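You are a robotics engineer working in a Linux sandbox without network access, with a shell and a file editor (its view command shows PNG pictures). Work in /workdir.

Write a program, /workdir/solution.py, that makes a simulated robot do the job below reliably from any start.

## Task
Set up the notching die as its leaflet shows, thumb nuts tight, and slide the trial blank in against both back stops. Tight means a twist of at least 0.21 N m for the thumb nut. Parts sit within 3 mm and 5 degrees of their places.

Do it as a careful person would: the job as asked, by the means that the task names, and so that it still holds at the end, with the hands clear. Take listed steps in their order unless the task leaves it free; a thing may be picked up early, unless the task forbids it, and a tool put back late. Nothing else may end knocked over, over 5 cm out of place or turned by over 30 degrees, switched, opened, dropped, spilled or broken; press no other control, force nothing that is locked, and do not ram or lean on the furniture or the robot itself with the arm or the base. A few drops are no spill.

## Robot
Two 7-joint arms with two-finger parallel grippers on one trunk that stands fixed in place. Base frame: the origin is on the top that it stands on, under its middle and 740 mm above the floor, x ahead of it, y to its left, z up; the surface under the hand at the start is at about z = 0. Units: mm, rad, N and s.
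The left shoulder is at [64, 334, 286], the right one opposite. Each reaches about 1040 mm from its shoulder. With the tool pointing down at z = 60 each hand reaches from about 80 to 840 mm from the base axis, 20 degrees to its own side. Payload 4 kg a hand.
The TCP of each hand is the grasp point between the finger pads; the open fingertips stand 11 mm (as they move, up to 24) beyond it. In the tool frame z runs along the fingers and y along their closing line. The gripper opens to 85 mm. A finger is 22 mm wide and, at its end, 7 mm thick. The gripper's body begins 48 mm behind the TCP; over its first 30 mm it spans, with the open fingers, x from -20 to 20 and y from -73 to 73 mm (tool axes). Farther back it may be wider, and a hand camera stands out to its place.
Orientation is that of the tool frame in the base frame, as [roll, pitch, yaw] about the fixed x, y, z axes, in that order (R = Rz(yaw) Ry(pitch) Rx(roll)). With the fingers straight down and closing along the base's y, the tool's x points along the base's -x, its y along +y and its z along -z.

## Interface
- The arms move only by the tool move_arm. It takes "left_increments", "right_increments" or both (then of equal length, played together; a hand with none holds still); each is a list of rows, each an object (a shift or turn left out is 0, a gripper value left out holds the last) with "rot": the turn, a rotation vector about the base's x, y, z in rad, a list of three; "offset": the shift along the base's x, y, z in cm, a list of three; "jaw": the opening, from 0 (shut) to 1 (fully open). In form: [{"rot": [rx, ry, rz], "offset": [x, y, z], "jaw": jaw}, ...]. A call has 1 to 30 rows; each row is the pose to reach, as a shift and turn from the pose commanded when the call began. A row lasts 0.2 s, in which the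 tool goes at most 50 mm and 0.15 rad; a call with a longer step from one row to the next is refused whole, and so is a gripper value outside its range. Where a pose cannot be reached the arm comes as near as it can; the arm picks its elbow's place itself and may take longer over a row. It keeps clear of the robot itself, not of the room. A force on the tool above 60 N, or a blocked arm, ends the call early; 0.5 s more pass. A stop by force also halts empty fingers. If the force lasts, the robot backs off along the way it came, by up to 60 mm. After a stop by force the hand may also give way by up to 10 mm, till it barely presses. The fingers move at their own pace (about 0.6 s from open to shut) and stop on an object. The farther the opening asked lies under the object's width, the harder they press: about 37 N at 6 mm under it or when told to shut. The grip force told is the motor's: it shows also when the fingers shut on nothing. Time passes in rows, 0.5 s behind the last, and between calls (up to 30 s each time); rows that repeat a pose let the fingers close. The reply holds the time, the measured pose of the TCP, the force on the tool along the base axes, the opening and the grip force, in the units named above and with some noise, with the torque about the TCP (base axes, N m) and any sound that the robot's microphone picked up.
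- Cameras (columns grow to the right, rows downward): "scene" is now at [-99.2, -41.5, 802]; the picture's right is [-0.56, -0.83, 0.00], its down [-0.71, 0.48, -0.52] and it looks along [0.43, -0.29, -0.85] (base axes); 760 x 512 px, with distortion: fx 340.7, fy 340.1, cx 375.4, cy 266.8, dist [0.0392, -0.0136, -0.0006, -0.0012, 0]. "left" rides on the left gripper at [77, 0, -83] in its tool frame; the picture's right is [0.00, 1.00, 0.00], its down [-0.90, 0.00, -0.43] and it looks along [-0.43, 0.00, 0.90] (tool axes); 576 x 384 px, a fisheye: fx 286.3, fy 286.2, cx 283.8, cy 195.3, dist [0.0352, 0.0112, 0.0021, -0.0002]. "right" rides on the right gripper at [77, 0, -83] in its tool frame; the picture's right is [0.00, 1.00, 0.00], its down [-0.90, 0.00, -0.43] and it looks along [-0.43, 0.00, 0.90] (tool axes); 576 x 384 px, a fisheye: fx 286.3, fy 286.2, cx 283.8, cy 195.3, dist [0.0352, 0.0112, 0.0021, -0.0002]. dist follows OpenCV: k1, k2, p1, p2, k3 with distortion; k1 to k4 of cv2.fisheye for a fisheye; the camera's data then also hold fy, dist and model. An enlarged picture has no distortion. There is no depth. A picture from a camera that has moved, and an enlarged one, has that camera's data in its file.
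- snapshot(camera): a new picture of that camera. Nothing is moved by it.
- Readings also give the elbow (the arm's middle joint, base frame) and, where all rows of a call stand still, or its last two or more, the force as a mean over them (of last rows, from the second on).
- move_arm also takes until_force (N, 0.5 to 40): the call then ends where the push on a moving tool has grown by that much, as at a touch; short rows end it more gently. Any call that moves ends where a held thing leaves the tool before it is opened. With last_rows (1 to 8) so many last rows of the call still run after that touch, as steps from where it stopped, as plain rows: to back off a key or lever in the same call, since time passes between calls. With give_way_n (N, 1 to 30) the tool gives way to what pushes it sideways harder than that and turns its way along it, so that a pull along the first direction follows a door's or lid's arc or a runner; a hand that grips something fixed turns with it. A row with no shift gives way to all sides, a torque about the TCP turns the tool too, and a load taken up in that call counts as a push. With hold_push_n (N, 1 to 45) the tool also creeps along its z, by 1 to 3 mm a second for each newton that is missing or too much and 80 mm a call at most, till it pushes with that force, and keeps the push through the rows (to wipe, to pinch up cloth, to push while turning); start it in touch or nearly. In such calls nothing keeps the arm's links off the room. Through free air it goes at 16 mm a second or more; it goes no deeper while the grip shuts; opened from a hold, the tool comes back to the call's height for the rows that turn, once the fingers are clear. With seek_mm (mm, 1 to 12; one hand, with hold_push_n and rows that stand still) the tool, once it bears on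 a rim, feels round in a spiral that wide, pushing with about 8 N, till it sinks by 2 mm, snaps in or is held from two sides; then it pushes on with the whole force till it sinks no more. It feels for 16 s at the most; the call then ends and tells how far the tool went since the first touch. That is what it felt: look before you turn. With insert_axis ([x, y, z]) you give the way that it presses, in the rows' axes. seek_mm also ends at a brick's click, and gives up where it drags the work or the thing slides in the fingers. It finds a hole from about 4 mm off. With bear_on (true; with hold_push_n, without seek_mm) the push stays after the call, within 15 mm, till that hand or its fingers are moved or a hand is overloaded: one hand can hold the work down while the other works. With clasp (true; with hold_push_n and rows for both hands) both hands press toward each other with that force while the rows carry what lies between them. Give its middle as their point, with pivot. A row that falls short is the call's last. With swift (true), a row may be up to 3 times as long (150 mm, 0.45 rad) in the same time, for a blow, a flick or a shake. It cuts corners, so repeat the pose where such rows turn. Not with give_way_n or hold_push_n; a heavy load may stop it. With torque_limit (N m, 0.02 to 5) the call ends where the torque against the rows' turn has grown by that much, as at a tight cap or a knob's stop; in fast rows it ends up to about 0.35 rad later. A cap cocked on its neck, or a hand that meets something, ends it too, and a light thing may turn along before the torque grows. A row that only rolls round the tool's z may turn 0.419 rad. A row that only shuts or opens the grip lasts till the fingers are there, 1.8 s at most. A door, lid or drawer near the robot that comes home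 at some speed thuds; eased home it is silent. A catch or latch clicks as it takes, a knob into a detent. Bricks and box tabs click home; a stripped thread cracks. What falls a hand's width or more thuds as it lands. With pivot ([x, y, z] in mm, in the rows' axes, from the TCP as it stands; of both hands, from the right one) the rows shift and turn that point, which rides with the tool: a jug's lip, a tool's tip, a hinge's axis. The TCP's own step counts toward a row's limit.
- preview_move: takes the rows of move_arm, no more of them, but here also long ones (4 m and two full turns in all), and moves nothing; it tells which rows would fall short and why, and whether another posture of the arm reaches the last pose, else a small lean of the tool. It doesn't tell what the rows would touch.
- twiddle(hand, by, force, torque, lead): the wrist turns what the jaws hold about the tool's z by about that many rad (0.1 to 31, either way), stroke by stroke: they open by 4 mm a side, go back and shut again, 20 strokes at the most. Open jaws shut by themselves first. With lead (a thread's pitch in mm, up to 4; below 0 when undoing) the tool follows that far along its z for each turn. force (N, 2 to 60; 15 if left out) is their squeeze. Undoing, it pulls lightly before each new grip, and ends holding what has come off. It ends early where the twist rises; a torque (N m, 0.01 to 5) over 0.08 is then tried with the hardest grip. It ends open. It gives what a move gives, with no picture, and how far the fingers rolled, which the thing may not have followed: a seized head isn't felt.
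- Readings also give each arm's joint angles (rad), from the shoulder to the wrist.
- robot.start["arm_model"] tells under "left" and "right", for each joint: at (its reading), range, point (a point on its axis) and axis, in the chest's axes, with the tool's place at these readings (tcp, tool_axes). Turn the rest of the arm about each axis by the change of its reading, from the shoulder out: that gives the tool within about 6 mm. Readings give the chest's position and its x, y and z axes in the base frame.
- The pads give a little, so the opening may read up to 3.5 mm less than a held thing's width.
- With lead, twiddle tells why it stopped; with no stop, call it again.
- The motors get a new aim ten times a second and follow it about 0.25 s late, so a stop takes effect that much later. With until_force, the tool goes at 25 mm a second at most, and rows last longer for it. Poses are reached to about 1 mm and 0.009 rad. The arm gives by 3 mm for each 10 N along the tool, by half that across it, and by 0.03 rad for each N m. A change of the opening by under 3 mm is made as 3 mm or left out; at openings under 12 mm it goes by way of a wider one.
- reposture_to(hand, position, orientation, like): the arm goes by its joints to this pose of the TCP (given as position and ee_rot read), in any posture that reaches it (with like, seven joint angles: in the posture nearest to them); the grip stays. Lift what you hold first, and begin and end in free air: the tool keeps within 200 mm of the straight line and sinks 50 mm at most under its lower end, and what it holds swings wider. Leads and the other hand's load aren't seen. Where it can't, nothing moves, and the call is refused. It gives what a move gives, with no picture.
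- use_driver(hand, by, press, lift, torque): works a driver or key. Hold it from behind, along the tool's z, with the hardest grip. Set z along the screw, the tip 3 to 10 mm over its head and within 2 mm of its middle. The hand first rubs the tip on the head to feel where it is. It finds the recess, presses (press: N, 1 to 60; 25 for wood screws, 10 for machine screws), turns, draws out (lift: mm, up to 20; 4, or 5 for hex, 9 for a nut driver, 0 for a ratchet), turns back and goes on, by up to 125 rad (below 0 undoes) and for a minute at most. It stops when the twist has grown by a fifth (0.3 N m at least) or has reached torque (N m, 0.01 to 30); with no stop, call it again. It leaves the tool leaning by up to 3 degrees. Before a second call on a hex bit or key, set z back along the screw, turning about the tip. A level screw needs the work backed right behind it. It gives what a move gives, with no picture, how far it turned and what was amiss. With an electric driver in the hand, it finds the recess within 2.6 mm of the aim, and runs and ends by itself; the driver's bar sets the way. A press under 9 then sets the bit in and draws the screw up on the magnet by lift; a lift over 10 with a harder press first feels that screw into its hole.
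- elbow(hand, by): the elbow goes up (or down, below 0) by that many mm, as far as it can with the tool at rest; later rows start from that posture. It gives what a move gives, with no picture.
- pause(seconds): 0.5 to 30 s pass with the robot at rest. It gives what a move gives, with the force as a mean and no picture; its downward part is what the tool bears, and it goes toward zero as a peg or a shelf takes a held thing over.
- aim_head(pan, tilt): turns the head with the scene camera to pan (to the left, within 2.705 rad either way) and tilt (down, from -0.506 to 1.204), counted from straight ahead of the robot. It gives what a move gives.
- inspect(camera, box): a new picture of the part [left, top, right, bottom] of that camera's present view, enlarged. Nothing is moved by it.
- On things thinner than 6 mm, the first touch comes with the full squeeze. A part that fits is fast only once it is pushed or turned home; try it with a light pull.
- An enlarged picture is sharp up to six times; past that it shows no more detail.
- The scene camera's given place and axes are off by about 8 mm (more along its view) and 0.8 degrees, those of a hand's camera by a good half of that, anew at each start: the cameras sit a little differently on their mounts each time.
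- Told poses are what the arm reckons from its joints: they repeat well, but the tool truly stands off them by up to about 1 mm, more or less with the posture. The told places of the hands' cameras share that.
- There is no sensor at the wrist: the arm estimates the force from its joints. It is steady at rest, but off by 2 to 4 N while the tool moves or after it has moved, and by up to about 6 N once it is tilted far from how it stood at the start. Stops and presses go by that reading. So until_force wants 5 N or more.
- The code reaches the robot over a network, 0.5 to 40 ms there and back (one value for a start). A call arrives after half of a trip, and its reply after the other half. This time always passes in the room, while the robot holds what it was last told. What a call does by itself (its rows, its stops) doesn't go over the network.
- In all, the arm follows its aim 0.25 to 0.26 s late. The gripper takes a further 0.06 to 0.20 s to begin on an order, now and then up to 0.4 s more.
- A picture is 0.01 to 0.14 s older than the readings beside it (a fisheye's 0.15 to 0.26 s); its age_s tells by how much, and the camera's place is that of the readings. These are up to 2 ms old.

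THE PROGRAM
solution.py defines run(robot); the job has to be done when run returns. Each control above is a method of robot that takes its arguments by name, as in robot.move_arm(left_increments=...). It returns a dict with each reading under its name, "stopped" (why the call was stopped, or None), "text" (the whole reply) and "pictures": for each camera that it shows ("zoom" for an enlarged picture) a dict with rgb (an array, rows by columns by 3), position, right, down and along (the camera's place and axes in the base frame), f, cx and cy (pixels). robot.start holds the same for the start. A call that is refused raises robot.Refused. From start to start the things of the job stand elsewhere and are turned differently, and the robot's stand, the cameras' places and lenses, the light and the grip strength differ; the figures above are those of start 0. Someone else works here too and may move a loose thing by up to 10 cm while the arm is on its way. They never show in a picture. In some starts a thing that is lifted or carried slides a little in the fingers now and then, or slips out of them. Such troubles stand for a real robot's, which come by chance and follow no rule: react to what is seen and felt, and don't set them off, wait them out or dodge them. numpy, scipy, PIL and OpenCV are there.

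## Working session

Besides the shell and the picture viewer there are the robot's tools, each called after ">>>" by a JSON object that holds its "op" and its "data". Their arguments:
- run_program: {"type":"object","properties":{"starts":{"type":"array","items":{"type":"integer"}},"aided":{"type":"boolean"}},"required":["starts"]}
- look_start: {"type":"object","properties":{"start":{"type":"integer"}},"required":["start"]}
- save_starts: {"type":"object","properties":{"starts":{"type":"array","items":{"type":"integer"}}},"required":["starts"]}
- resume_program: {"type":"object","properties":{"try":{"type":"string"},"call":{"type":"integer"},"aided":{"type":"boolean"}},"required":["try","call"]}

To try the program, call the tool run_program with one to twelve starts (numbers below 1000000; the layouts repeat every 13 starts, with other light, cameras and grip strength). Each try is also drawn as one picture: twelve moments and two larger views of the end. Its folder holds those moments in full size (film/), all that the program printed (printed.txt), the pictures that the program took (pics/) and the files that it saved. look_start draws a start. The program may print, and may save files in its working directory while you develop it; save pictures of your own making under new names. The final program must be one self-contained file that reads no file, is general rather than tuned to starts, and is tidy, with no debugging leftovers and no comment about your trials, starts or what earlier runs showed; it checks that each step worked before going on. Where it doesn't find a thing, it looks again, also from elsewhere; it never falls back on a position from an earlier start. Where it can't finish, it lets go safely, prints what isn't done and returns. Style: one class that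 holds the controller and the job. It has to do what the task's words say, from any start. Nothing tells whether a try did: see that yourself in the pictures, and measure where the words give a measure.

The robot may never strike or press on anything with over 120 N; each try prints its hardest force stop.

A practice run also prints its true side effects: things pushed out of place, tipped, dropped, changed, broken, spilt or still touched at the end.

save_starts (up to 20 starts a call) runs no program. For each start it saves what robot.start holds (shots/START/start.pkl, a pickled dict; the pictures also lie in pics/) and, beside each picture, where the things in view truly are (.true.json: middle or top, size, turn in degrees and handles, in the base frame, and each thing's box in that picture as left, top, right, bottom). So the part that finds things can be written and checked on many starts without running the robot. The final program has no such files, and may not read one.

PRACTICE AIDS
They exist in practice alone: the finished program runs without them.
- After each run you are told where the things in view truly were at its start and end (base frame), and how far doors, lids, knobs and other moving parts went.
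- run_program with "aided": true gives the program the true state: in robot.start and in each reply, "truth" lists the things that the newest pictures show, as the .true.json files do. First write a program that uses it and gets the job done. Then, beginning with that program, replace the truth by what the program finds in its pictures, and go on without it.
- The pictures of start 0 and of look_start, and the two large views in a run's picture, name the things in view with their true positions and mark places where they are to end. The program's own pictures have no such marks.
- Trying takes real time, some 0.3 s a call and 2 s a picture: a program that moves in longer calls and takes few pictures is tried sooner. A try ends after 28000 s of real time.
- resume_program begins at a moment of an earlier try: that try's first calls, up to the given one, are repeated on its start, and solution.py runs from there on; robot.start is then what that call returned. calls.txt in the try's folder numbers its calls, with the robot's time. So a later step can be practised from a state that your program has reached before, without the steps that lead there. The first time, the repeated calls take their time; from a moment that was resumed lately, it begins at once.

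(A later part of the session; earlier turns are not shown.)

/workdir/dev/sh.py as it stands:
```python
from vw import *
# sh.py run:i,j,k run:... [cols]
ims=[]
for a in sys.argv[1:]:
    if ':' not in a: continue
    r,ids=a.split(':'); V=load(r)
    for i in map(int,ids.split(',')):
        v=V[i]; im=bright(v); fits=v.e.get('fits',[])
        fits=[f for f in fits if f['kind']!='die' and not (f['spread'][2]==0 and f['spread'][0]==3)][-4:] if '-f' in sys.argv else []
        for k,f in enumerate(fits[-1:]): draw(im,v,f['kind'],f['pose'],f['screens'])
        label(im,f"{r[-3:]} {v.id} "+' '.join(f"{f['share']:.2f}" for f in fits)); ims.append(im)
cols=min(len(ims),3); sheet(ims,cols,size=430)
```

```bash
cd /workdir/dev; python3 sh.py 043_start254:74,75 -f; sed -n 430,490p ../runs/043_start254/trace.txt | cut -c1-170 | grep -v '  view'; grep -n "def drag" -A48 p3_cls.py; grep -n "def bring_out" -A45 p3_cls.py
```

```text
#274 t=605.8 move_arm r n=6 p=[330.0, -433.2, 152.9] F=[1.2, -2.1, 0.5] o=55.4 q=[-0.34, 0.19, 0.04, 2.23, -0.02, 0.72, 0.4]   
#275 inspect
>> seated stripper [330.3, -432.7, 71.6] yaw 0.1 tilt 0.2  
<< seated (True, '[-0.2, 96.6, 71.1] yaw 0.0 tilt 0.4')
>> find stripper 
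<< find [([458.0, -621.0, 0.0], 0.93)]
>> bring_out stripper [457.6, -621.3, 0.0] yaw 103.7 tilt 0.0
#276 t=611.4 reposture_to r n=0 p=[450.2, -610.6, 168.6] F=[-0.5, -1.2, -0.1] o=55.4 q=[-0.6, 0.54, 0.04, 1.6, -0.02, 1.01, -0.4]   
#277 t=612.3 move_arm r n=2 p=[451.1, -609.1, 168.4] F=[0.0, -1.5, -1.3] o=85.3 q=[-0.6, 0.53, 0.04, 1.61, -0.02, 1.0, -0.4]   
#278 inspect
#279 t=619.4 reposture_to r n=0 p=[469.5, -615.7, 168.8] F=[0.4, -1.0, -0.2] o=85.3 q=[-0.6, 0.57, 0.01, 1.54, -0.01, 1.03, -2.0]   
#280 t=620.3 move_arm r n=2 p=[470.1, -614.9, 169.0] F=[1.8, -1.9, 0.2] o=85.3 q=[-0.6, 0.58, 0.01, 1.52, -0.01, 1.04, -2.0]   
#281 inspect
>> find stripper 
<< find [([458.0, -621.0, 0.0], 0.98)]
>> bring_out stripper [458.1, -621.3, 0.0] yaw 103.8 tilt 0.0
>> drag stripper [458.1, -621.3, 0.0] yaw 103.8 tilt 0.0 
#282 t=634.3 reposture_to r n=0 p=[458.0, -621.8, 133.5] F=[1.7, -1.9, 0.8] o=85.3 q=[-0.65, 0.61, -0.03, 1.6, 0.02, 0.93, -2.28]   
#283 t=635.8 move_arm r n=2 p=[458.2, -622.5, 132.4] F=[0.7, -2.3, 1.6] o=30.2 q=[-0.65, 0.61, -0.03, 1.6, 0.02, 0.93, -2.28]   
#284 inspect
#285 t=638.7 move_arm r n=5 p=[457.5, -622.1, 45.6] F=[0.7, -1.9, 0.8] o=30.2 q=[-0.65, 0.75, -0.02, 1.68, 0.02, 0.71, -2.28]   
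#286 t=640.7 move_arm r n=7 p=[457.6, -622.1, 33.6] F=[1.5, -1.6, 2.5] o=30.2 q=[-0.64, 0.77, -0.01, 1.69, 0.01, 0.68, -2.27] stopped in row 7 (right hand): the force on 
#287 t=645.9 move_arm r n=21 p=[486.9, -522.6, 32.9] F=[0.6, -3.6, 29.8] o=27.7 q=[-0.38, 0.73, 0.05, 1.8, -0.04, 0.58, -2.45]   
#288 t=651.1 move_arm r n=21 p=[482.8, -365.7, 32.8] F=[-7.1, -8.8, 30.4] o=32.8 q=[-0.01, 0.68, 0.11, 1.92, -0.13, 0.55, -2.7]   
#289 t=653.0 move_arm r n=7 p=[510.2, -355.1, 33.3] F=[-2.3, 0.3, 0.9] o=31.0 q=[-0.01, 0.72, 0.09, 1.83, -0.16, 0.62, -2.68] stopped in row 7 (right hand): the force on 
#290 t=654.3 move_arm r n=4 p=[511.2, -356.3, 47.4] F=[-0.1, -0.3, -2.9] o=30.2 q=[-0.01, 0.69, 0.1, 1.82, -0.15, 0.65, -2.68]   
#291 t=656.2 move_arm r n=7 p=[510.4, -354.5, 132.6] F=[0.5, -0.8, 1.2] o=30.2 q=[0.06, 0.54, 0.17, 1.75, -0.11, 0.87, -2.74]   
#292 inspect
>> find stripper 
<< find [([516.0, -387.0, 0.0], 1.0)]
>> bring_out stripper [516.3, -387.3, 0.0] yaw 104.7 tilt 0.0
>> drag stripper [516.3, -387.3, 0.0] yaw 104.7 tilt 0.0 
#293 t=683.0 reposture_to r n=0 p=[510.6, -360.3, 162.8] F=[2.6, -0.5, 0.7] o=30.2 q=[-0.01, 0.49, 0.1, 1.71, -0.06, 0.95, -1.19]   
#294 t=688.1 reposture_to r n=0 p=[511.5, -368.3, 193.4] F=[2.2, 1.1, 1.6] o=30.2 q=[-0.1, 0.45, -0.02, 1.66, 0.0, 1.03, 0.34]   
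#295 t=690.1 reposture_to r n=0 p=[510.6, -368.6, 134.5] F=[1.2, -1.3, -0.4] o=30.2 q=[-0.1, 0.53, -0.02, 1.75, 0.01, 0.86, 0.34]   
#296 t=691.0 move_arm r n=2 p=[511.6, -368.0, 133.5] F=[1.2, -0.8, 0.0] o=30.2 q=[-0.1, 0.54, -0.02, 1.74, 0.01, 0.86, 0.34]   
#297 inspect
#298 t=695.0 move_arm r n=5 p=[511.2, -368.7, 44.5] F=[0.5, -1.1, 0.1] o=30.2 q=[-0.09, 0.7, -0.01, 1.82, 0.01, 0.63, 0.33]   
#299 t=696.8 move_arm r n=6 p=[511.1, -367.6, 33.3] F=[0.1, -0.7, 1.4] o=30.2 q=[-0.09, 0.72, -0.01, 1.83, 0.02, 0.6, 0.32] stopped in row 6 (right hand): the force on th
#300 t=700.5 move_arm r n=16 p=[499.8, -342.6, 33.1] F=[-1.1, -2.0, 31.7] o=28.8 q=[-0.02, 0.7, 0.0, 1.89, 0.02, 0.54, 0.27]   
#301 t=702.3 move_arm r n=4 p=[495.6, -342.2, 33.4] F=[4.5, -1.0, 6.8] o=30.2 q=[-0.03, 0.69, -0.0, 1.89, 0.01, 0.55, 0.27]   
#302 t=705.2 move_arm r n=8 p=[497.6, -342.5, 130.3] F=[1.1, -1.7, 0.2] o=30.2 q=[-0.05, 0.51, -0.02, 1.8, 0.01, 0.83, 0.29]   
#303 t=706.3 move_arm r n=3 p=[500.4, -343.8, 132.7] F=[0.1, -1.7, 0.7] o=30.2 q=[-0.05, 0.52, -0.02, 1.79, 0.01, 0.84, 0.29]   
#304 inspect
>> find stripper 
<< find [([508.0, -375.0, 0.0], 1.0)]
>> pick stripper [508.4, -375.2, 0.0] yaw 106.6 tilt 0.0 right cost 2.56 tilt 0
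#305 t=720.2 reposture_to r n=0 p=[508.6, -375.7, 127.9] F=[-0.5, -1.9, 0.3] o=30.2 q=[-0.11, 0.54, -0.0, 1.76, -0.0, 0.84, 1.97]   
#306 t=721.1 move_arm r n=2 p=[507.6, -376.2, 127.7] F=[-0.1, -1.7, 0.4] o=64.4 q=[-0.11, 0.54, -0.0, 1.76, -0.0, 0.84, 1.97]   
#307 inspect
#308 t=724.8 move_arm r n=4 p=[508.5, -375.9, 63.3] F=[-0.5, -1.8, 1.8] o=64.4 q=[-0.1, 0.66, -0.0, 1.82, 0.02, 0.67, 1.94]   
#309 inspect
814:    def drag(self, thing, plan):
815-        hand, planned = plan.hand, thing.pose
816-        self.travel(hand, plan.joints, plan.opening)
817-        hover = self.tool(hand)
818-        self.take_in(self.look(hand, centre(thing.kind, planned), 160))
819-        if not self.knows(thing) or misplaced(thing.kind, thing.pose, planned)[0] > 6:
820-            return
821-        self.move(hand, shift(z=12) @ plan.tool, step=20)
822-        stopped = self.follow(hand, [shift(z=-6) @ plan.tool], step=3, until_force=6)
823-        start, self.drags = self.tool(hand), self.drags + 1
824-        if stopped:
825-            self.follow(hand, 6 * [start] + [shift(*point) @ start for point in plan.path], rest=1,
826-                        step=3 + np.linalg.norm(plan.path[-1]) / 50, hold_push_n=DRAG_FORCE, insert_axis=[0, 0, -1])
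827-        slid = shift(*(self.tool(hand) - start)[:2, 3])
828-        self.follow(hand, [shift(z=15) @ self.tool(hand)], step=5)
829-        thing.pose, thing.doubt = slid @ planned, np.inf
830-        self.move(hand, slid @ hover, step=20, rest=2)
831-        self.take_in(self.look(hand, centre(thing.kind, thing.pose), 160))
832-
833-    def bring_out(self, thing):
834-        """Looks closer at a thing that cannot be taken for its seat and, if that is all, moves it."""
835-        if thing.doubt > 330:
836-            views = self.survey(2 * [thing.pose[:2, 3]], 260, thing.kind)
837-            thing.doubt, spread = min(thing.doubt, 330), (3, 3, 1, 0.02, 0.02, 0.08)
838-            if self.knows(thing) and align(views, thing.kind, thing.pose, spread, self.bodies(thing))[1] < 0.72:
839-                self.dismiss(thing)
840-            return
841-        if thing.kind == "insert" and thing.pose[2, 2] < 0.7:
842-            around = {hand: self.surroundings(hand, thing) for hand in HANDS}
843-            either_face = thing.pose, thing.pose @ shift(z=SHAPES["insert"].size[2]) @ turn(X, np.pi)
844-            thing.pose = min(either_face, key=lambda pose: (self.pinching_cost("insert", pose, around), -pose[2, 1]))
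845-        spots = self.free_spots(thing)
846-        plan = self.plan_pick(thing, spots)
847-        slidable = thing.kind != "stop" or lying(thing.pose)
848-        slide = slidable and (plan is None or plan.cost > AWKWARD + 3 * self.drags) and self.plan_drag(thing)
849-        if slide:
850-            return self.drag(thing, slide)
851-        if plan:
852-            return self.pick(plan) and self.set_aside(spots)
853-        self.dismiss(thing)
854-        raise RuntimeError(f"the {thing.kind} cannot be reached")
855-
856-    def let_go(self, rise):
857-        """Opens the fingers, notes where that leaves the load, and lifts the hand away."""
858-        load, self.load = self.load, None
859-        load.thing.pose, load.thing.doubt = self.tool(load.hand) @ inverse(load.grip), np.inf
860-        self.set_jaws(load.hand, min(load.width + 9, OPEN))
861-        self.move(load.hand, shift(z=rise) @ self.tool(load.hand), step=15, rest=2)
862-
833:    def bring_out(self, thing):
834-        """Looks closer at a thing that cannot be taken for its seat and, if that is all, moves it."""
835-        if thing.doubt > 330:
836-            views = self.survey(2 * [thing.pose[:2, 3]], 260, thing.kind)
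837-            thing.doubt, spread = min(thing.doubt, 330), (3, 3, 1, 0.02, 0.02, 0.08)
838-            if self.knows(thing) and align(views, thing.kind, thing.pose, spread, self.bodies(thing))[1] < 0.72:
839-                self.dismiss(thing)
840-            return
841-        if thing.kind == "insert" and thing.pose[2, 2] < 0.7:
842-            around = {hand: self.surroundings(hand, thing) for hand in HANDS}
843-            either_face = thing.pose, thing.pose @ shift(z=SHAPES["insert"].size[2]) @ turn(X, np.pi)
844-            thing.pose = min(either_face, key=lambda pose: (self.pinching_cost("insert", pose, around), -pose[2, 1]))
845-        spots = self.free_spots(thing)
846-        plan = self.plan_pick(thing, spots)
847-        slidable = thing.kind != "stop" or lying(thing.pose)
848-        slide = slidable and (plan is None or plan.cost > AWKWARD + 3 * self.drags) and self.plan_drag(thing)
849-        if slide:
850-            return self.drag(thing, slide)
851-        if plan:
852-            return self.pick(plan) and self.set_aside(spots)
853-        self.dismiss(thing)
854-        raise RuntimeError(f"the {thing.kind} cannot be reached")
855-
856-    def let_go(self, rise):
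857-        """Opens the fingers, notes where that leaves the load, and lifts the hand away."""
858-        load, self.load = self.load, None
859-        load.thing.pose, load.thing.doubt = self.tool(load.hand) @ inverse(load.grip), np.inf
860-        self.set_jaws(load.hand, min(load.width + 9, OPEN))
861-        self.move(load.hand, shift(z=rise) @ self.tool(load.hand), step=15, rest=2)
862-
863-    def see_load(self, view):
864-        """Measures how the load sits between the fingers; unless it has slid, starting from how it was taken."""
865-        load = self.load
866-        tool = self.tool(load.hand)
867-        pads, taken = tool @ shift(z=fingertip(load.width) - 6), tool @ inverse(load.first_grip)
868-        near, far = (align([view], load.thing.kind, taken, spread, frame=pads)
869-                     for spread in ((1.5, 0.5, 1.5, 0.008, 0.03, 0.008), (6, 1.2, 6, 0.008, 0.12, 0.008)))
870-        pose, share = far if far[1] > near[1] + 0.08 else near
871-        if share < 0.55:
872-            raise RuntimeError(f"the {load.thing.kind} is not seen in the fingers")
873-        load.grip = inverse(pose) @ tool
874-        if max(np.divide(apart(pose, taken), (2, 0.03))) > 1:
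875-            load.first_grip = load.grip
876-        return pose
877-
878-    def see_die(self, view, screens=()):
```

View /workdir/dev/m.png

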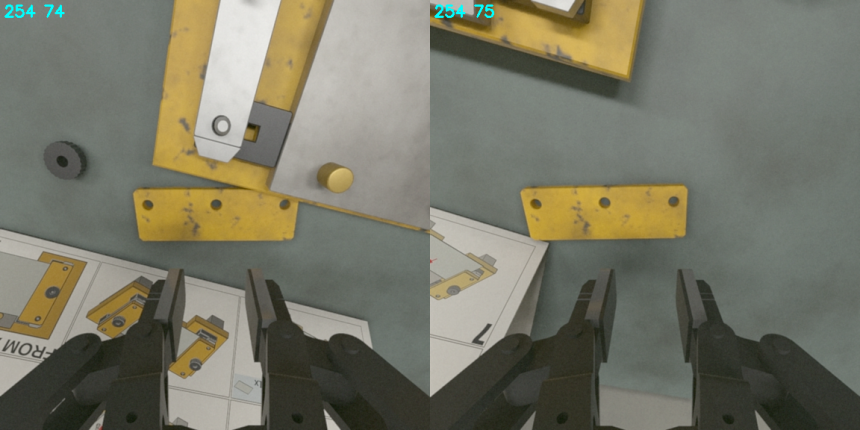

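```bash
cd /workdir/dev; grep -n "def grasps" -B22 -A42 p2c_job.py; cat ../runs/043_start247/printed.txt; grep -n "FAIL" ../runs/043_start247/trace.txt
```

```text
26-    x, z = axes[int(up == 0)], axes[up] * np.sign(axes[up, 2])
27-    if kind in ROUND and lying(pose):
28-        x, z, middle = axes[2], Z - axes[2] * axes[2, 2], SHAPES[kind].middle
29-    frame = shift(*moved(pose, middle))
30-    frame[:3, :3] = np.transpose([x, np.cross(z, x), z]) / (1, np.linalg.norm(z), np.linalg.norm(z))
31-    return frame
32-
33-
34-def holds(kind, pose, size):
35-    """Where the fingers may close on a thing: a cost, a turn and a shift in its footing, and the width."""
36-    if kind in ROUND and lying(pose):
37-        head = 10 if kind == "stop" else 2.5
38-        return ([(0, angle, head * np.cos(angle), size[1]) for angle in (0, np.pi)]
39-                + [(1, side * np.pi / 2, 0, SHAPES[kind].size[2]) for side in (1, -1)])
40-    if kind in ROUND:
41-        aside = product(np.r_[YAWS, YAWS + np.pi / 12], (6, -6) if pose[2, 2] > 0 else ())
42-        return [(0, angle, 0, size[1]) for angle in YAWS] + [(0.9, angle, x, size[1]) for angle, x in aside]
43-    offsets = (0, 10, -10) if kind == "insert" else (0, 14, -14, 28, -28, 42, -42)
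44-    lengthwise = [(1, side * np.pi / 2, 0, size[0]) for side in (1, -1) if size[0] < 60]
45-    return [(abs(x) / 20, angle, x, size[1]) for x in offsets for angle in (0, np.pi)] + lengthwise
46-
47-
48:def grasps(kind, pose, tilts=TILTS):
49-    """Ways to pinch a resting thing: a cost, the tool's pose in the thing's frame, and the width.
50-
51-    A tumbled thing is taken slantwise, with the pads short of the side that it is to rest on next.
52-    One that lies on the die or leans may be taken higher up.
53-    """
54-    frame, found = footing(kind, pose), []
55-    corners = [body.corners for body in placed(SHAPES[kind].bodies, inverse(frame) @ pose)]
56-    whole, size = np.vstack(corners), np.ptp(corners[-1], axis=0)
57-    low = max(whole[:, 2].min() + TIP_GAP, -size[2] / 2 - 1, -15)
58-    if kind == "stop" and pose[2, 2] > 0.7:
59-        low = max(-size[2] / 2, HOLDER_TOP + 0.4 - frame[2, 3]) + TIP_GAP
60-    tumbled = pose[2, 2] < (-0.7 if kind == "stop" else 0.7)
61-    cramped = on_die(pose) or frame[2, 2] < 0.995 or lying(pose) and kind in TOPPLING
62-    lifts = [0, *np.arange(3, size[2] / 2 - low - 3 if cramped else 0, max(3, size[2] / 5))]
63-    for (cost, angle, x, width), tilt, lift in product(holds(kind, pose, size), tilts, lifts):
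64-        facing = turn(Y, tilt) @ DOWN
65-        pad = moved(facing, list(product(np.linspace(-11, 11, 23), [0], fingertip(width) - np.arange(38))))
66-        height, ahead = low + lift - pad[:, 2].min(), -np.sign(tilt)
67-        x -= pad[pad[:, 2] + height < size[2] / 2, 0].mean()
68-        if tumbled and abs(tilt) > 0.6:
69-            reach = (ahead * whole @ turn(Z, angle)[:3, 0]).max()
70-            x = ahead * (reach - TIP_GAP - (ahead * pad[:, 0]).max())
71-        grip = inverse(pose) @ frame @ turn(Z, angle) @ shift(x, 0, height) @ facing
72-        found.append((cost + 2 * tilt ** 2 + 3 * lift / size[2], grip, width))
73-    return sorted(found, key=lambda grasp: grasp[0])
74-
75-
76-def cargo(kind, grip):
77-    """Points of a held thing in the tool's frame."""
78-    return moved(inverse(grip), SHAPES[kind].edges[::2, :3])
79-
80-
81-def seating(kind, seat, grip, width):
82-    """The tool pose that brings a held thing onto a seat, or as near as the fingertips allow."""
83-    tips = moved(seat @ grip, [(x, 0, fingertip(width)) for x in (-11, 11)])[:, 2].min()
84-    ground = seat[2, 3] + SHANK * (kind == "stop") if on_die(seat) else 0
85-    return shift(z=max(0, ground + 1 - tips)) @ seat @ grip
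86-
87-
88-def on_die(seat):
89-    return seat[2, 3] > SHOE_TOP - 5
90-
Trying again, since the stop slipped.
Trying again, since the stop slipped.
Trying again, since the stop was not gripped.
solution.py:875: RuntimeWarning: Mean of empty slice.
  x -= pad[pad[:, 2] + height < size[2] / 2, 0].mean()
numpy/_core/_methods.py:144: RuntimeWarning: invalid value encountered in scalar divide
  ret = ret.dtype.type(ret / rcount)
Trying again, since the stop cannot be reached.
Trying again, since the stripper slipped.
Trying again, since the stripper slipped.
A nut is down; the twist read 0.43 N m.
A nut is down; the twist read 0.38 N m.
The die is set up and the blank is in.
61:<< FAIL calibrate no hand can get a view of the place
336:<< FAIL put the stop slipped
391:<< FAIL pick the stop slipped
435:<< FAIL pick the stop was not gripped
575:<< FAIL bring_out the stop cannot be reached
866:<< FAIL pick the stripper slipped
889:<< FAIL pick the stripper slipped
```

```bash
cd /workdir/runs; sed -n 330,640p 043_start247/trace.txt | grep -v '^#\|  view' | cut -c1-170; grep -n "HOLDER_TOP\b.*=\|SHANK.*=\|TIP_GAP.*=" ../dev/p1_geo.py ../dev/p2*.py | head -4; grep -n '"stop"' ../dev/p1_geo.py
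```

```text
<< pick True
>> put 
<< FAIL put the stop slipped
>> recover
>> find stop 
<< find [([440.0, -737.0, 5.0], 0.75)]
>> pick stop [440.4, -736.7, 5.0] yaw 0.0 tilt 0.0 right cost 1.43 tilt 0
<< pick False
>> find stop 
<< find [([456.0, -743.0, 7.0], 0.88)]
>> bring_out stop [456.0, -743.4, 6.8] yaw 143.2 tilt 90.0
>> pick stop [456.0, -743.4, 6.8] yaw 143.2 tilt 90.0 right cost 7.08 tilt 0
<< pick True
>> set_aside 
>> find stop 
<< find [([467.0, -744.0, 8.0], 0.87)]
>> pick stop [467.0, -744.1, 8.1] yaw 149.9 tilt 90.0 right cost 4.12 tilt 40
<< FAIL pick the stop slipped
>> recover
>> find stop 
<< find [([403.0, -863.0, 7.0], 0.73)]
>> bring_out stop [402.6, -863.1, 7.0] yaw 8.3 tilt 90.0
>> find stop 
<< find [([415.0, -866.0, 0.0], 0.94)]
>> pick stop [414.7, -866.1, 0.0] yaw 0.0 tilt 0.0 right cost 0.32 tilt 0
<< pick False
>> find stop 
<< find [([418.0, -864.0, 2.0], 0.94)]
>> pick stop [417.9, -864.3, 1.9] yaw 0.0 tilt 0.0 right cost 0.72 tilt 0
<< FAIL pick the stop was not gripped
>> recover
>> find stop 
<< find [([417.0, -865.0, 1.0], 0.94)]
>> pick stop [416.6, -864.6, 1.3] yaw 0.0 tilt 0.0 right cost 0.61 tilt 0
<< pick False
>> find stop 
<< find [([406.0, -870.0, 7.0], 0.91)]
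>> bring_out stop [405.9, -870.0, 7.0] yaw 27.1 tilt 90.0
>> pick stop [405.9, -870.0, 7.0] yaw 27.1 tilt 90.0 right cost 6.05 tilt 0
<< pick True
>> set_aside 
>> find stop 
<< find [([374.0, -909.0, 8.0], 0.92)]
>> pick stop [374.2, -908.6, 8.0] yaw -37.7 tilt 90.1 right cost 3.83 tilt 40
<< pick False
>> find stop 
>> seek stop  
<< seek ['[372.8, -907.9, 8.1] yaw -145.4 tilt 93.4 m0.90']
<< find [([373.0, -908.0, 8.0], 0.9)]
>> pick stop [372.8, -907.9, 8.1] yaw -145.4 tilt 93.4 right cost 3.96 tilt 43
<< pick False
>> find stop 
<< find [([255.0, -114.0, 5.0], 0.71), ([254.0, -56.0, 5.0], 0.68)]
>> pick stop [255.1, -114.5, 5.0] yaw 0.0 tilt 0.0 right cost 1.64 tilt 0
<< pick False
>> find stop 
>> seek stop  
<< seek ['[239.0, -80.7, -12.0] yaw 41.2 tilt 12.6 m0.86']
<< find [([239.0, -81.0, -12.0], 0.86)]
>> bring_out stop [239.0, -80.7, -12.0] yaw 41.2 tilt 12.6
<< FAIL bring_out the stop cannot be reached
>> recover
>> find stop 
>> seek stop  
<< seek ['[228.8, -86.9, -3.1] yaw -164.6 tilt 35.8 m0.96']
<< find [([229.0, -87.0, -3.0], 0.96)]
>> pick stop [228.8, -86.9, -3.1] yaw -164.6 tilt 35.8 right cost 0.36 tilt 24
<< pick False
>> find stop 
<< find [([367.0, -911.0, 7.0], 0.67)]
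>> pick stop [367.3, -911.4, 7.0] yaw 108.6 tilt 90.0 right cost 4.02 tilt 40
<< pick False
>> find stop 
>> seek stop  
<< seek ['[372.8, -908.0, 8.1] yaw 19.2 tilt 95.9 m0.90']
<< find [([373.0, -908.0, 8.0], 0.9)]
>> pick stop [372.8, -908.0, 8.1] yaw 19.2 tilt 95.9 right cost 3.92 tilt 46
<< pick False
../dev/p1_geo.py:157:SHANK = 12.5
../dev/p2b_det.py:67:HOLDER_FLOOR, HOLDER_TOP, STAND_TOP = 5.0, 18.0, SHAPES["stand"].size[2]
../dev/p2c_job.py:19:TIP_GAP = 1.6
../dev/p2c_job.py:84:    ground = seat[2, 3] + SHANK * (kind == "stop") if on_die(seat) else 0
192:    "stop": shape([prism(circle(0, 0, 4), 0, SHANK), prism(circle(0, 0, 7), SHANK, 29)],
```

```bash
cd /workdir/runs; sed -n 640,700p 043_start247/trace.txt | grep -v '^#\|  view' | cut -c1-170; sed -n 490,530p 043_start247/trace.txt | cut -c1-150 | grep -v "^#.*reposture"; cd ../dev; grep -n "def pick" -A62 p3_cls.py; grep -n "def misplaced" -A14 p2*.py
```

```text
<< pick False
>> find stop 
>> seek stop  
<< seek []
<< find [([373.0, -908.0, 7.0], 0.98)]
>> pick stop [373.4, -907.5, 7.0] yaw 120.9 tilt 90.0 right cost 3.95 tilt 40
  view 71 right eye [ 521. -820.  287.]
#312 t=714.2 move_arm r n=2 p=[368.4, -904.9, 247.0] F=[0.5, 0.0, -0.6] o=85.2 q=[-1.06, 0.92, 0.06, 0.59, -0.05, 1.62, -2.57]   
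#313 inspect
  view 72 right eye [ 302. -869.  325.]
>> seek stop  
<< seek ['[372.8, -907.9, 8.1] yaw -145.4 tilt 93.4 m0.90']
<< find [([373.0, -908.0, 8.0], 0.9)]
>> pick stop [372.8, -907.9, 8.1] yaw -145.4 tilt 93.4 right cost 3.96 tilt 43
#316 t=741.6 move_arm r n=2 p=[325.7, -827.3, 108.0] F=[-0.6, -2.1, -0.4] o=30.8 q=[-1.12, 0.62, -0.01, 2.17, 0.14, -0.4, -0.07]   
#317 inspect
  view 73 right eye [ 328. -829.  217.]
<< pick False
>> find stop 
#320 t=751.3 move_arm r n=2 p=[23.1, -860.4, 285.2] F=[-1.4, 1.8, -0.2] o=85.2 q=[-1.78, 0.59, 0.06, 1.15, -0.33, 1.48, -1.27]   
#321 inspect
  view 74 right eye [ -72. -862.  337.]
#323 t=759.5 move_arm r n=2 p=[486.4, -798.4, 296.6] F=[-0.1, -0.6, -0.4] o=85.2 q=[-0.69, 0.78, 0.02, 0.76, 0.28, 1.55, -1.4]   
#324 inspect
  view 75 right eye [ 463. -842.  393.]
#327 t=767.5 move_arm r n=2 p=[451.0, -374.9, 263.0] F=[1.3, 0.0, -0.8] o=85.2 q=[0.33, 0.35, 0.01, 1.77, 0.59, 1.29, -2.13]   
#328 inspect
  view 76 right eye [ 453. -394.  370.]
#330 t=778.1 move_arm r n=2 p=[560.3, -200.5, 285.0] F=[0.7, -1.1, -0.3] o=85.2 q=[0.2, 0.77, -0.03, 0.83, -0.04, 1.83, -0.23]   
#331 inspect
  view 77 right eye [ 655. -199.  337.]
#334 t=793.8 move_arm r n=2 p=[95.7, -139.2, 297.0] F=[0.6, 2.2, 0.5] o=85.2 q=[1.57, -0.05, -0.04, 2.0, 0.14, 1.47, -2.69]   
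#335 inspect
  view 78 right eye [ 121. -182.  394.]
700:    def pick(self, plan):
701-        """Takes a thing as planned. Returns False, with nothing touched, if it lies otherwise."""
702-        thing, hand, kind = plan.thing, plan.hand, plan.thing.kind
703-        self.travel(hand, plan.joints, plan.opening)
704-        planned, half = thing.pose, SHAPES[kind].size.max() / 2
705-        views = [self.look(hand, centre(kind, thing.pose), half + 85)]
706-        self.take_in(views[0])
707-        if not self.knows(thing):
708-            return False
709-        tip = (on_die(planned) or abs(planned[2, :3]).max() < 0.999) / half
710-        spin = 3 / half * (kind not in ROUND or lying(planned))
711-        spread = (2, 2, 2.5 if kind == "stop" or tip else 0.5, tip, tip, spin)
712-        for near in (False, True):
713-            tool, drawn, lifted, hover = thing.pose @ inverse(planned) @ plan.path
714-            if near:
715-                thing.failed.append(tool)
716-                self.move(hand, lifted @ shift(z=-20), rest=2)
717-                views.append(self.look(hand, centre(kind, thing.pose), max(half + 20, 55)))
718-            pose, share = align(views, kind, thing.pose, spread, self.bodies(thing))
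719-            if near and share < 0.75:
720-                newest = align(views[1:], kind, thing.pose, spread, self.bodies(thing))
721-                pose, share = newest if newest[1] > share - 0.1 or share < 0.65 else (pose, share)
722-            if share < 0.55:
723-                self.move(hand, hover)
724-                self.dismiss(thing)
725-                return False
726-            thing.pose = pose
727-            length, angle = misplaced(kind, pose, planned)
728-            if not near and (length > np.clip(plan.gap - 1.5, 1.2, 3) or angle > 0.06):
729-                return False
730-        tool, drawn, lifted, hover = thing.pose @ inverse(planned) @ plan.path
731-        self.move(hand, lifted)
732-        if not any(self.meets(hand, goal, 3.5) for goal in (drawn, tool) if apart(self.tool(hand), goal)[0] > 1.5):
733-            self.set_jaws(hand, 0)
734-        grip = inverse(thing.pose) @ self.tool(hand)
735-        load = SimpleNamespace(thing=thing, hand=hand, width=plan.width, grip=grip, first_grip=grip)
736-        if not self.holding(load):
737-            self.set_jaws(hand, plan.opening)
738-            self.move(hand, shift(*drawn[:2, 3] - self.tool(hand)[:2, 3]) @ self.tool(hand), lifted, hover, step=15)
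739-            raise RuntimeError(f"the {kind} was not gripped")
740-        self.load = load
741-        if self.follow(hand, [drawn, lifted], step=5, until_force=25):
742-            self.follow(hand, [drawn], step=5, until_force=12)
743-            self.let_go(70)
744-            raise RuntimeError(f"the {kind} is caught under something")
745-        self.mat |= footprint(placed(SHAPES[kind].bodies, thing.pose), 0) & ~self.stuff
746-        self.move(hand, hover, step=25)
747-        return True
748-
749-    def set_aside(self, spots):
750-        """Sets the load down on the bench, at one of some spots."""
751-        load, hand = self.load, self.load.hand
752-        plan = self.plan_put(hand, load.thing.kind, load.grip, load.width, spots, self.surroundings(hand))
753-        if plan is None:
754-            raise RuntimeError(f"there is no place to set the {load.thing.kind} down")
755-        self.travel(hand, plan.joints)
756-        tool = seating(load.thing.kind, plan.seat, load.grip, load.width)
757-        self.move(hand, shift(z=plan.rise) @ tool, step=20)
758-        self.follow(hand, [shift(z=-1) @ tool], step=3, rest=1, until_force=8)
759-        self.let_go(60)
760-
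761-    def slides(self, thing):
762-        """Paths on which a thing can slide over free bench, each with its cost, the easiest first."""
p2c_job.py:102:def misplaced(kind, pose, seat):
p2c_job.py-103-    """How far a thing is from a seat, in mm and rad, leaving out turns that change nothing."""
p2c_job.py-104-    length, angle = apart(pose, seat)
p2c_job.py-105-    return length, np.arccos(min(1, pose[:3, 2] @ seat[:3, 2])) if kind in ROUND else angle
p2c_job.py-106-
p2c_job.py-107-
p2c_job.py-108-def pressings(kind, pose):
p2c_job.py-109-    """Ways to set the fingertips on top of a resting thing: a cost, the tool's pose and its opening.
p2c_job.py-110-
p2c_job.py-111-    A thing that leans is best pressed where it is lowest, which spares what it leans on.
p2c_job.py-112-    """
p2c_job.py-113-    size, body, found = SHAPES[kind].size, placed(SHAPES[kind].bodies, pose)[-1], []
p2c_job.py-114-    roof, long, frame = body.planes[body.planes[:, 2] > 0.1], size[0] > 60, turn(Z, heading(pose[:3, 0]))
p2c_job.py-115-    leaning = int(long and abs(pose[2, 2]) < 0.998)
p2c_job.py-116-    shares = list(product((0, 0.15, -0.15, 0.3, -0.3, *(0.42, -0.42) * leaning), (0, 0.25, -0.25)))
```

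```bash
cd /workdir/dev; python3 sh.py 043_start247:72,73,$(grep -A6 "pick stop \[372.8, -908.0" ../runs/043_start247/trace.txt | grep view | head -1 | awk '{print $2}'),$(grep -A6 "pick stop \[373.4, -907.5" ../runs/043_start247/trace.txt | grep view | head -1 | awk '{print $2}') -f; sed -n 1,249p p2b_det.py | sed -n 60,249p
```

```text
    return shift(*-bodies[-1].middle[:2], -min(body.corners[:, 2].min() for body in bodies)) @ spin


HALF_TURN = range(0, 180, 6)
VOXEL = 3.0
YAWS = np.arange(12) * np.pi / 6
ROUND = ("nut", "stop")
HOLDER_FLOOR, HOLDER_TOP, STAND_TOP = 5.0, 18.0, SHAPES["stand"].size[2]
TUMBLED = {kind: [grounded(kind, turn(Y, angle)) for angle in (np.pi / 2, np.pi)] for kind in ROUND}
TUMBLED["insert"] = [grounded("insert", turn(axis, np.pi / 2)) for axis in (X, Y, -Y)]
TOPPLING = {kind: [grounded(kind, turn(X, angle)) for angle in (1.05, -1.05)] for kind in ("gauge", "stripper")}
LOOKS = {
    "die": looks("yellow", 1, 0.7, SHOE_TOP, range(-60, 61, 6),
                 [rectangle(-83, 88, 74 * side, 141 * side) for side in (1, -1)], 8, 30),
    "blank": looks("pale", 0.98, 0.86, 1, HALF_TURN, [rectangle(-58, 58, -90, 90)], 6, 20),
    "stripper": looks("yellow", 0.9, 0.7, 7, HALF_TURN, [rectangle(-66, 66, -21, 21)], 7, 16),
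    "gauge": looks("pale", 0.7, 0.68, 8, HALF_TURN, [rectangle(-70, 70, -11, 11)], 5, 14),
    "insert": looks("dark", 0.7, 0.62, 14, range(0, 180, 10), [rectangle(-22, 22, -13, 13)], 5, 14),
    "nut": looks("dark", 0.7, 0.62, 15, [0], [circle(0, 0, 12)], 5, 14),
    "stop": looks("yellow", 0.62, 0.62, 20, [0], [circle(0, 0, 4.5)], 16, 22),
}


@lru_cache(maxsize=None)
def stencil(kind, degrees):
    """Weights that count a colour for a thing within its outline and against it just outside."""
    outlines, near, far = LOOKS[kind].outlines, LOOKS[kind].near, LOOKS[kind].far
    size = int(np.linalg.norm(np.vstack(outlines), axis=1).max() + far) // int(CELL) + 2
    inside = np.zeros((2 * size + 1,) * 2, np.uint8)
    for corners in outlines:
        spots = np.array(corners) @ turn(Z, np.radians(degrees))[:2, :2].T / CELL + size
        cv2.fillConvexPoly(inside, np.rint(spots[:, ::-1] * 16).astype(np.int32), 1, shift=4)
    around = (distance_to(inside > 0) > near) & (distance_to(inside > 0) <= far)
    return ((inside / inside.sum() - around / around.sum()) / 2).astype(np.float32)


def patches(view, kind, layers, shown, least, raised=0):
    """Rough poses of patches that have a thing's colour and outline, the likeliest first."""
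    turns = LOOKS[kind].turns
    plan = overhead(view, np.where(layers[LOOKS[kind].colour], 1, -1) * shown, LOOKS[kind].height + raised)
    if not (plan > 0).any():
        return []
    left, top, width, depth = cv2.boundingRect((plan > 0).astype(np.uint8))
    part = np.s_[max(top - 60, 0):top + depth + 60, max(left - 60, 0):left + width + 60]
    scores = np.array([cv2.filter2D(plan[part], -1, stencil(kind, degrees), borderType=cv2.BORDER_CONSTANT)
                       for degrees in turns])
    best, found = scores.max(0), []
    while best.max() > least and len(found) < 8:
        cell = np.unravel_index(best.argmax(), best.shape)
        yaw = np.radians(turns[scores[:, cell[0], cell[1]].argmax()])
        found.append(shift(*GRID[part][cell]) @ turn(Z, yaw))
        best[np.linalg.norm(GRID[part] - GRID[part][cell], axis=2) < max(20, SHAPES[kind].size.max() / 2)] = 0
    return found


def guesses(kind, rough, fallen):
    """The ways in which a thing may rest where a patch of its colour was seen."""
    if kind == "blank":
        return [rough @ turn(Z, np.pi * (rough[0, 0] < 0))]
    ends = (0, np.pi) if kind in ("insert", "stripper") else (0,)
    poses = [rough @ turn(Z, yaw) for yaw in ends] + [rough @ shift(z=HOLDER_FLOOR)] * (kind == "stop")
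    for rest in TUMBLED.get(kind, [])[:None if fallen else kind == "stop"]:
        poses += [rough @ turn(Z, yaw) @ rest for yaw in (YAWS[::2] if on_end(rest) else ends)]
    return poses


def lying(pose):
    return abs(pose[2, 2]) < 0.7


def on_end(pose):
    return abs(pose[2, 0]) > 0.7


def slack(kind, pose):
    """How far the turn of a thing may be from a guess at it."""
    return 0.3 if on_end(pose) else 4 / SHAPES[kind].size.max() * (kind not in ROUND)


def oddities(view, kind, painted, screens):
    """A layer that is 1 where a picture has a part's colour, unless a known body explains it (0), and else -1."""
    shown, colour, alike = ~silhouette(view, view.screens + screens, 4), LOOKS[kind].colour, False
    for body, paint in sorted(painted, key=lambda item: item[0].middle[2]):
        alike = np.where(silhouette(view, [body], 2 * (paint == colour)), paint == colour, alike)
    layers = colours(view, shown)
    shown[[0, -1]] = shown[:, [0, -1]] = False
    return np.float32(np.where(layers[colour] | layers.get(f"{colour} sheen", False), ~alike, -1) * shown)


def fallen_poses(kind, points, votes, heights, count=6000):
    """Poses in which a part, lying anyhow on a map of heights, best fills the points in space that votes are for."""
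    form, random, reach = SHAPES[kind], np.random.default_rng(0), SHAPES[kind].size.max() / 2
    cube = np.array([point for point in product((-1, -0.5, 0, 0.5, 1), (-1, 0, 1), (-1, 0, 1)) if any(point[1:])])
    probes = np.vstack([cube * form.size * (0.3 if kind in ROUND else 0.42), cube * (form.size / 2 + 4)])
    skin = np.vstack([(form.edges[::len(form.edges) // 40 + 1, :3] - form.middle) * (k, k, 1) for k in (1, 0.5)])
    likely = points[ndimage.uniform_filter(votes, 3) > 0.3]
    if not len(likely):
        return []
    rests = Rotation.from_matrix([rest[:3, :3] for rest in [np.eye(4)] + {**TUMBLED, **TOPPLING}.get(kind, [])])
    spins = Rotation.from_rotvec(np.outer(random.uniform(-np.pi, np.pi, count), Z))
    spins, spots = spins * rests[random.integers(len(rests), size=count)], random.choice(likely, count)
    for scale in 0.72 ** np.arange(9):
        spins = Rotation.from_rotvec(random.normal(0, scale * min(0.4, 25 / reach), (count, 3))) * spins
        spots, axes = random.normal(spots, scale * reach / 3), spins.as_matrix().transpose(0, 2, 1)
        under = spots[:, None] + skin @ axes
        spots[:, 2] += (heights[cells(under)].T - under[..., 2]).max(1)
        index = (spots[:, None] + probes @ axes - points[0, 0, 0]) / VOXEL
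        inside, around = np.split(ndimage.map_coordinates(votes, index.T, order=1, mode="nearest"), 2)
        ranking = (around.clip(0) - inside).mean(0).argsort()
        families = np.c_[spots[ranking, :2] // max(15, reach / 3), abs(axes[ranking]).argmax(2)]
        best = np.resize(ranking[np.sort(np.unique(families, axis=0, return_index=True)[1])[:60]], count)
        spins, spots = spins[best], spots[best]
    either_end = np.eye(4), turn(X if kind in ROUND else Z, np.pi)
    return [shift(*spot) @ turn(spin) @ end @ shift(*-form.middle)
            for spot, spin in zip(spots[:14], spins.as_rotvec()) for end in either_end]


def refined(views, kind, pose, screens):
    """Fits a part's edges from a pose that is rough in every way; a fit that is mostly hidden counts less."""
    form = SHAPES[kind]
    spread = np.r_[5, 5, 5, 10 / np.hypot(form.size[[1, 2, 0]], form.size[[2, 0, 1]])]
    for scale in (1, 0.5):
        pose, share = align(views, kind, pose, scale * spread, screens, pose @ shift(*form.middle))
    visible, whole = (sum(len(outline(view, kind, pose, hiding)) for view in views) for hiding in (screens, []))
    return pose, share * min(1, 2 * visible / (whole + 1))


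def centre(kind, pose):
    return moved(pose, SHAPES[kind].middle)


def overlap(kind, pose, other_kind, other_pose):
    """Whether two sightings claim the same place on the bench."""
    def within(kind, pose, point):
        local = moved(inverse(pose), point) - SHAPES[kind].middle
        return (abs(local) < SHAPES[kind].size / 2 + (5, 5, 15)).all()

    return (within(kind, pose, centre(other_kind, other_pose))
            or within(other_kind, other_pose, centre(kind, pose)))


def zones(view, kind, pose):
    """The pixels that a thing covers, those just outside it, and those a little farther off."""
    covered = silhouette(view, placed(SHAPES[kind].bodies, pose), 0)
    outside = distance_to(covered) * apart(view.eye, pose)[0] / (CELL * view.f)
    return covered, (outside > 2.5) & (outside < 6), abs(outside - 14) < 4


def likeness(view, kind, pose, layers, shown):
    """Shares of a thing's colour within its outline and just outside it, and of mat around it."""
    colour = layers[LOOKS[kind].colour]
    return [(layer & zone & shown).sum() / max((zone & shown).sum(), 0.4 * zone.sum(), 1)
            for layer, zone in zip((colour, colour, layers["mat"]), zones(view, kind, pose))]


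def contrast(view, layer, kind, pose):
    """By how much a layer within a thing's outline outweighs what spills over it, as a shadow would."""
    covered, beside, _ = zones(view, kind, pose)
    return np.r_[0, layer[covered]].mean() - 2 * np.r_[0, layer[beside]].clip(0).mean()


def hollow(view, point):
    """Whether a bright yellow ring with a dull middle shows near a point, as on a brass nut."""
    across = np.dstack(np.meshgrid(*2 * [np.arange(-18, 19)]))
    patch = np.exp(sample(view.image, project(view, point + across @ view.eye[:3, :2].T)))
    warmth = patch[..., 0] - patch[..., 2]
    levels = np.linspace(np.median(warmth), warmth.max(), 11)[1:-1]
    pits = sum(ndimage.binary_fill_holes(warmth > level) & (warmth <= level) for level in levels)
    return pits[6:-6, 6:-6].sum() > 20


def sightings(view, layers, shown, screens, fallen):
    """The loose parts that a picture shows: kind, pose and how well each matches, up to 1."""
    found = []
    for kind, raised in [(kind, 0) for kind in STEPS] + [("blank", STAND_TOP)] + [("blank", 0)] * ("blank" in fallen):
        for rough in patches(view, kind, layers, shown, 0.55, raised):
            poses = guesses(kind, shift(z=raised) @ rough, kind in fallen)
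            if likeness(view, kind, poses[0], layers, shown)[2] < 0.4:
                continue
            fits = [align([view], kind, pose, (3, 3, 0, 0, 0, slack(kind, pose)), screens) for pose in poses]
            pose, share = max(fits, key=lambda fit: fit[1])
            within, beside, _ = likeness(view, kind, pose, layers, shown)
            match = share * min(1, within / LOOKS[kind].filled) * (1 - 1.5 * beside)
            if match > LOOKS[kind].least:
                found.append((kind, pose, match))
    kept = []
    for kind, pose, match in sorted(found, key=lambda sighting: -sighting[2]):
        if not any(overlap(kind, pose, *other[:2]) for other in kept):
            kept.append((kind, pose, match))
    return kept
```

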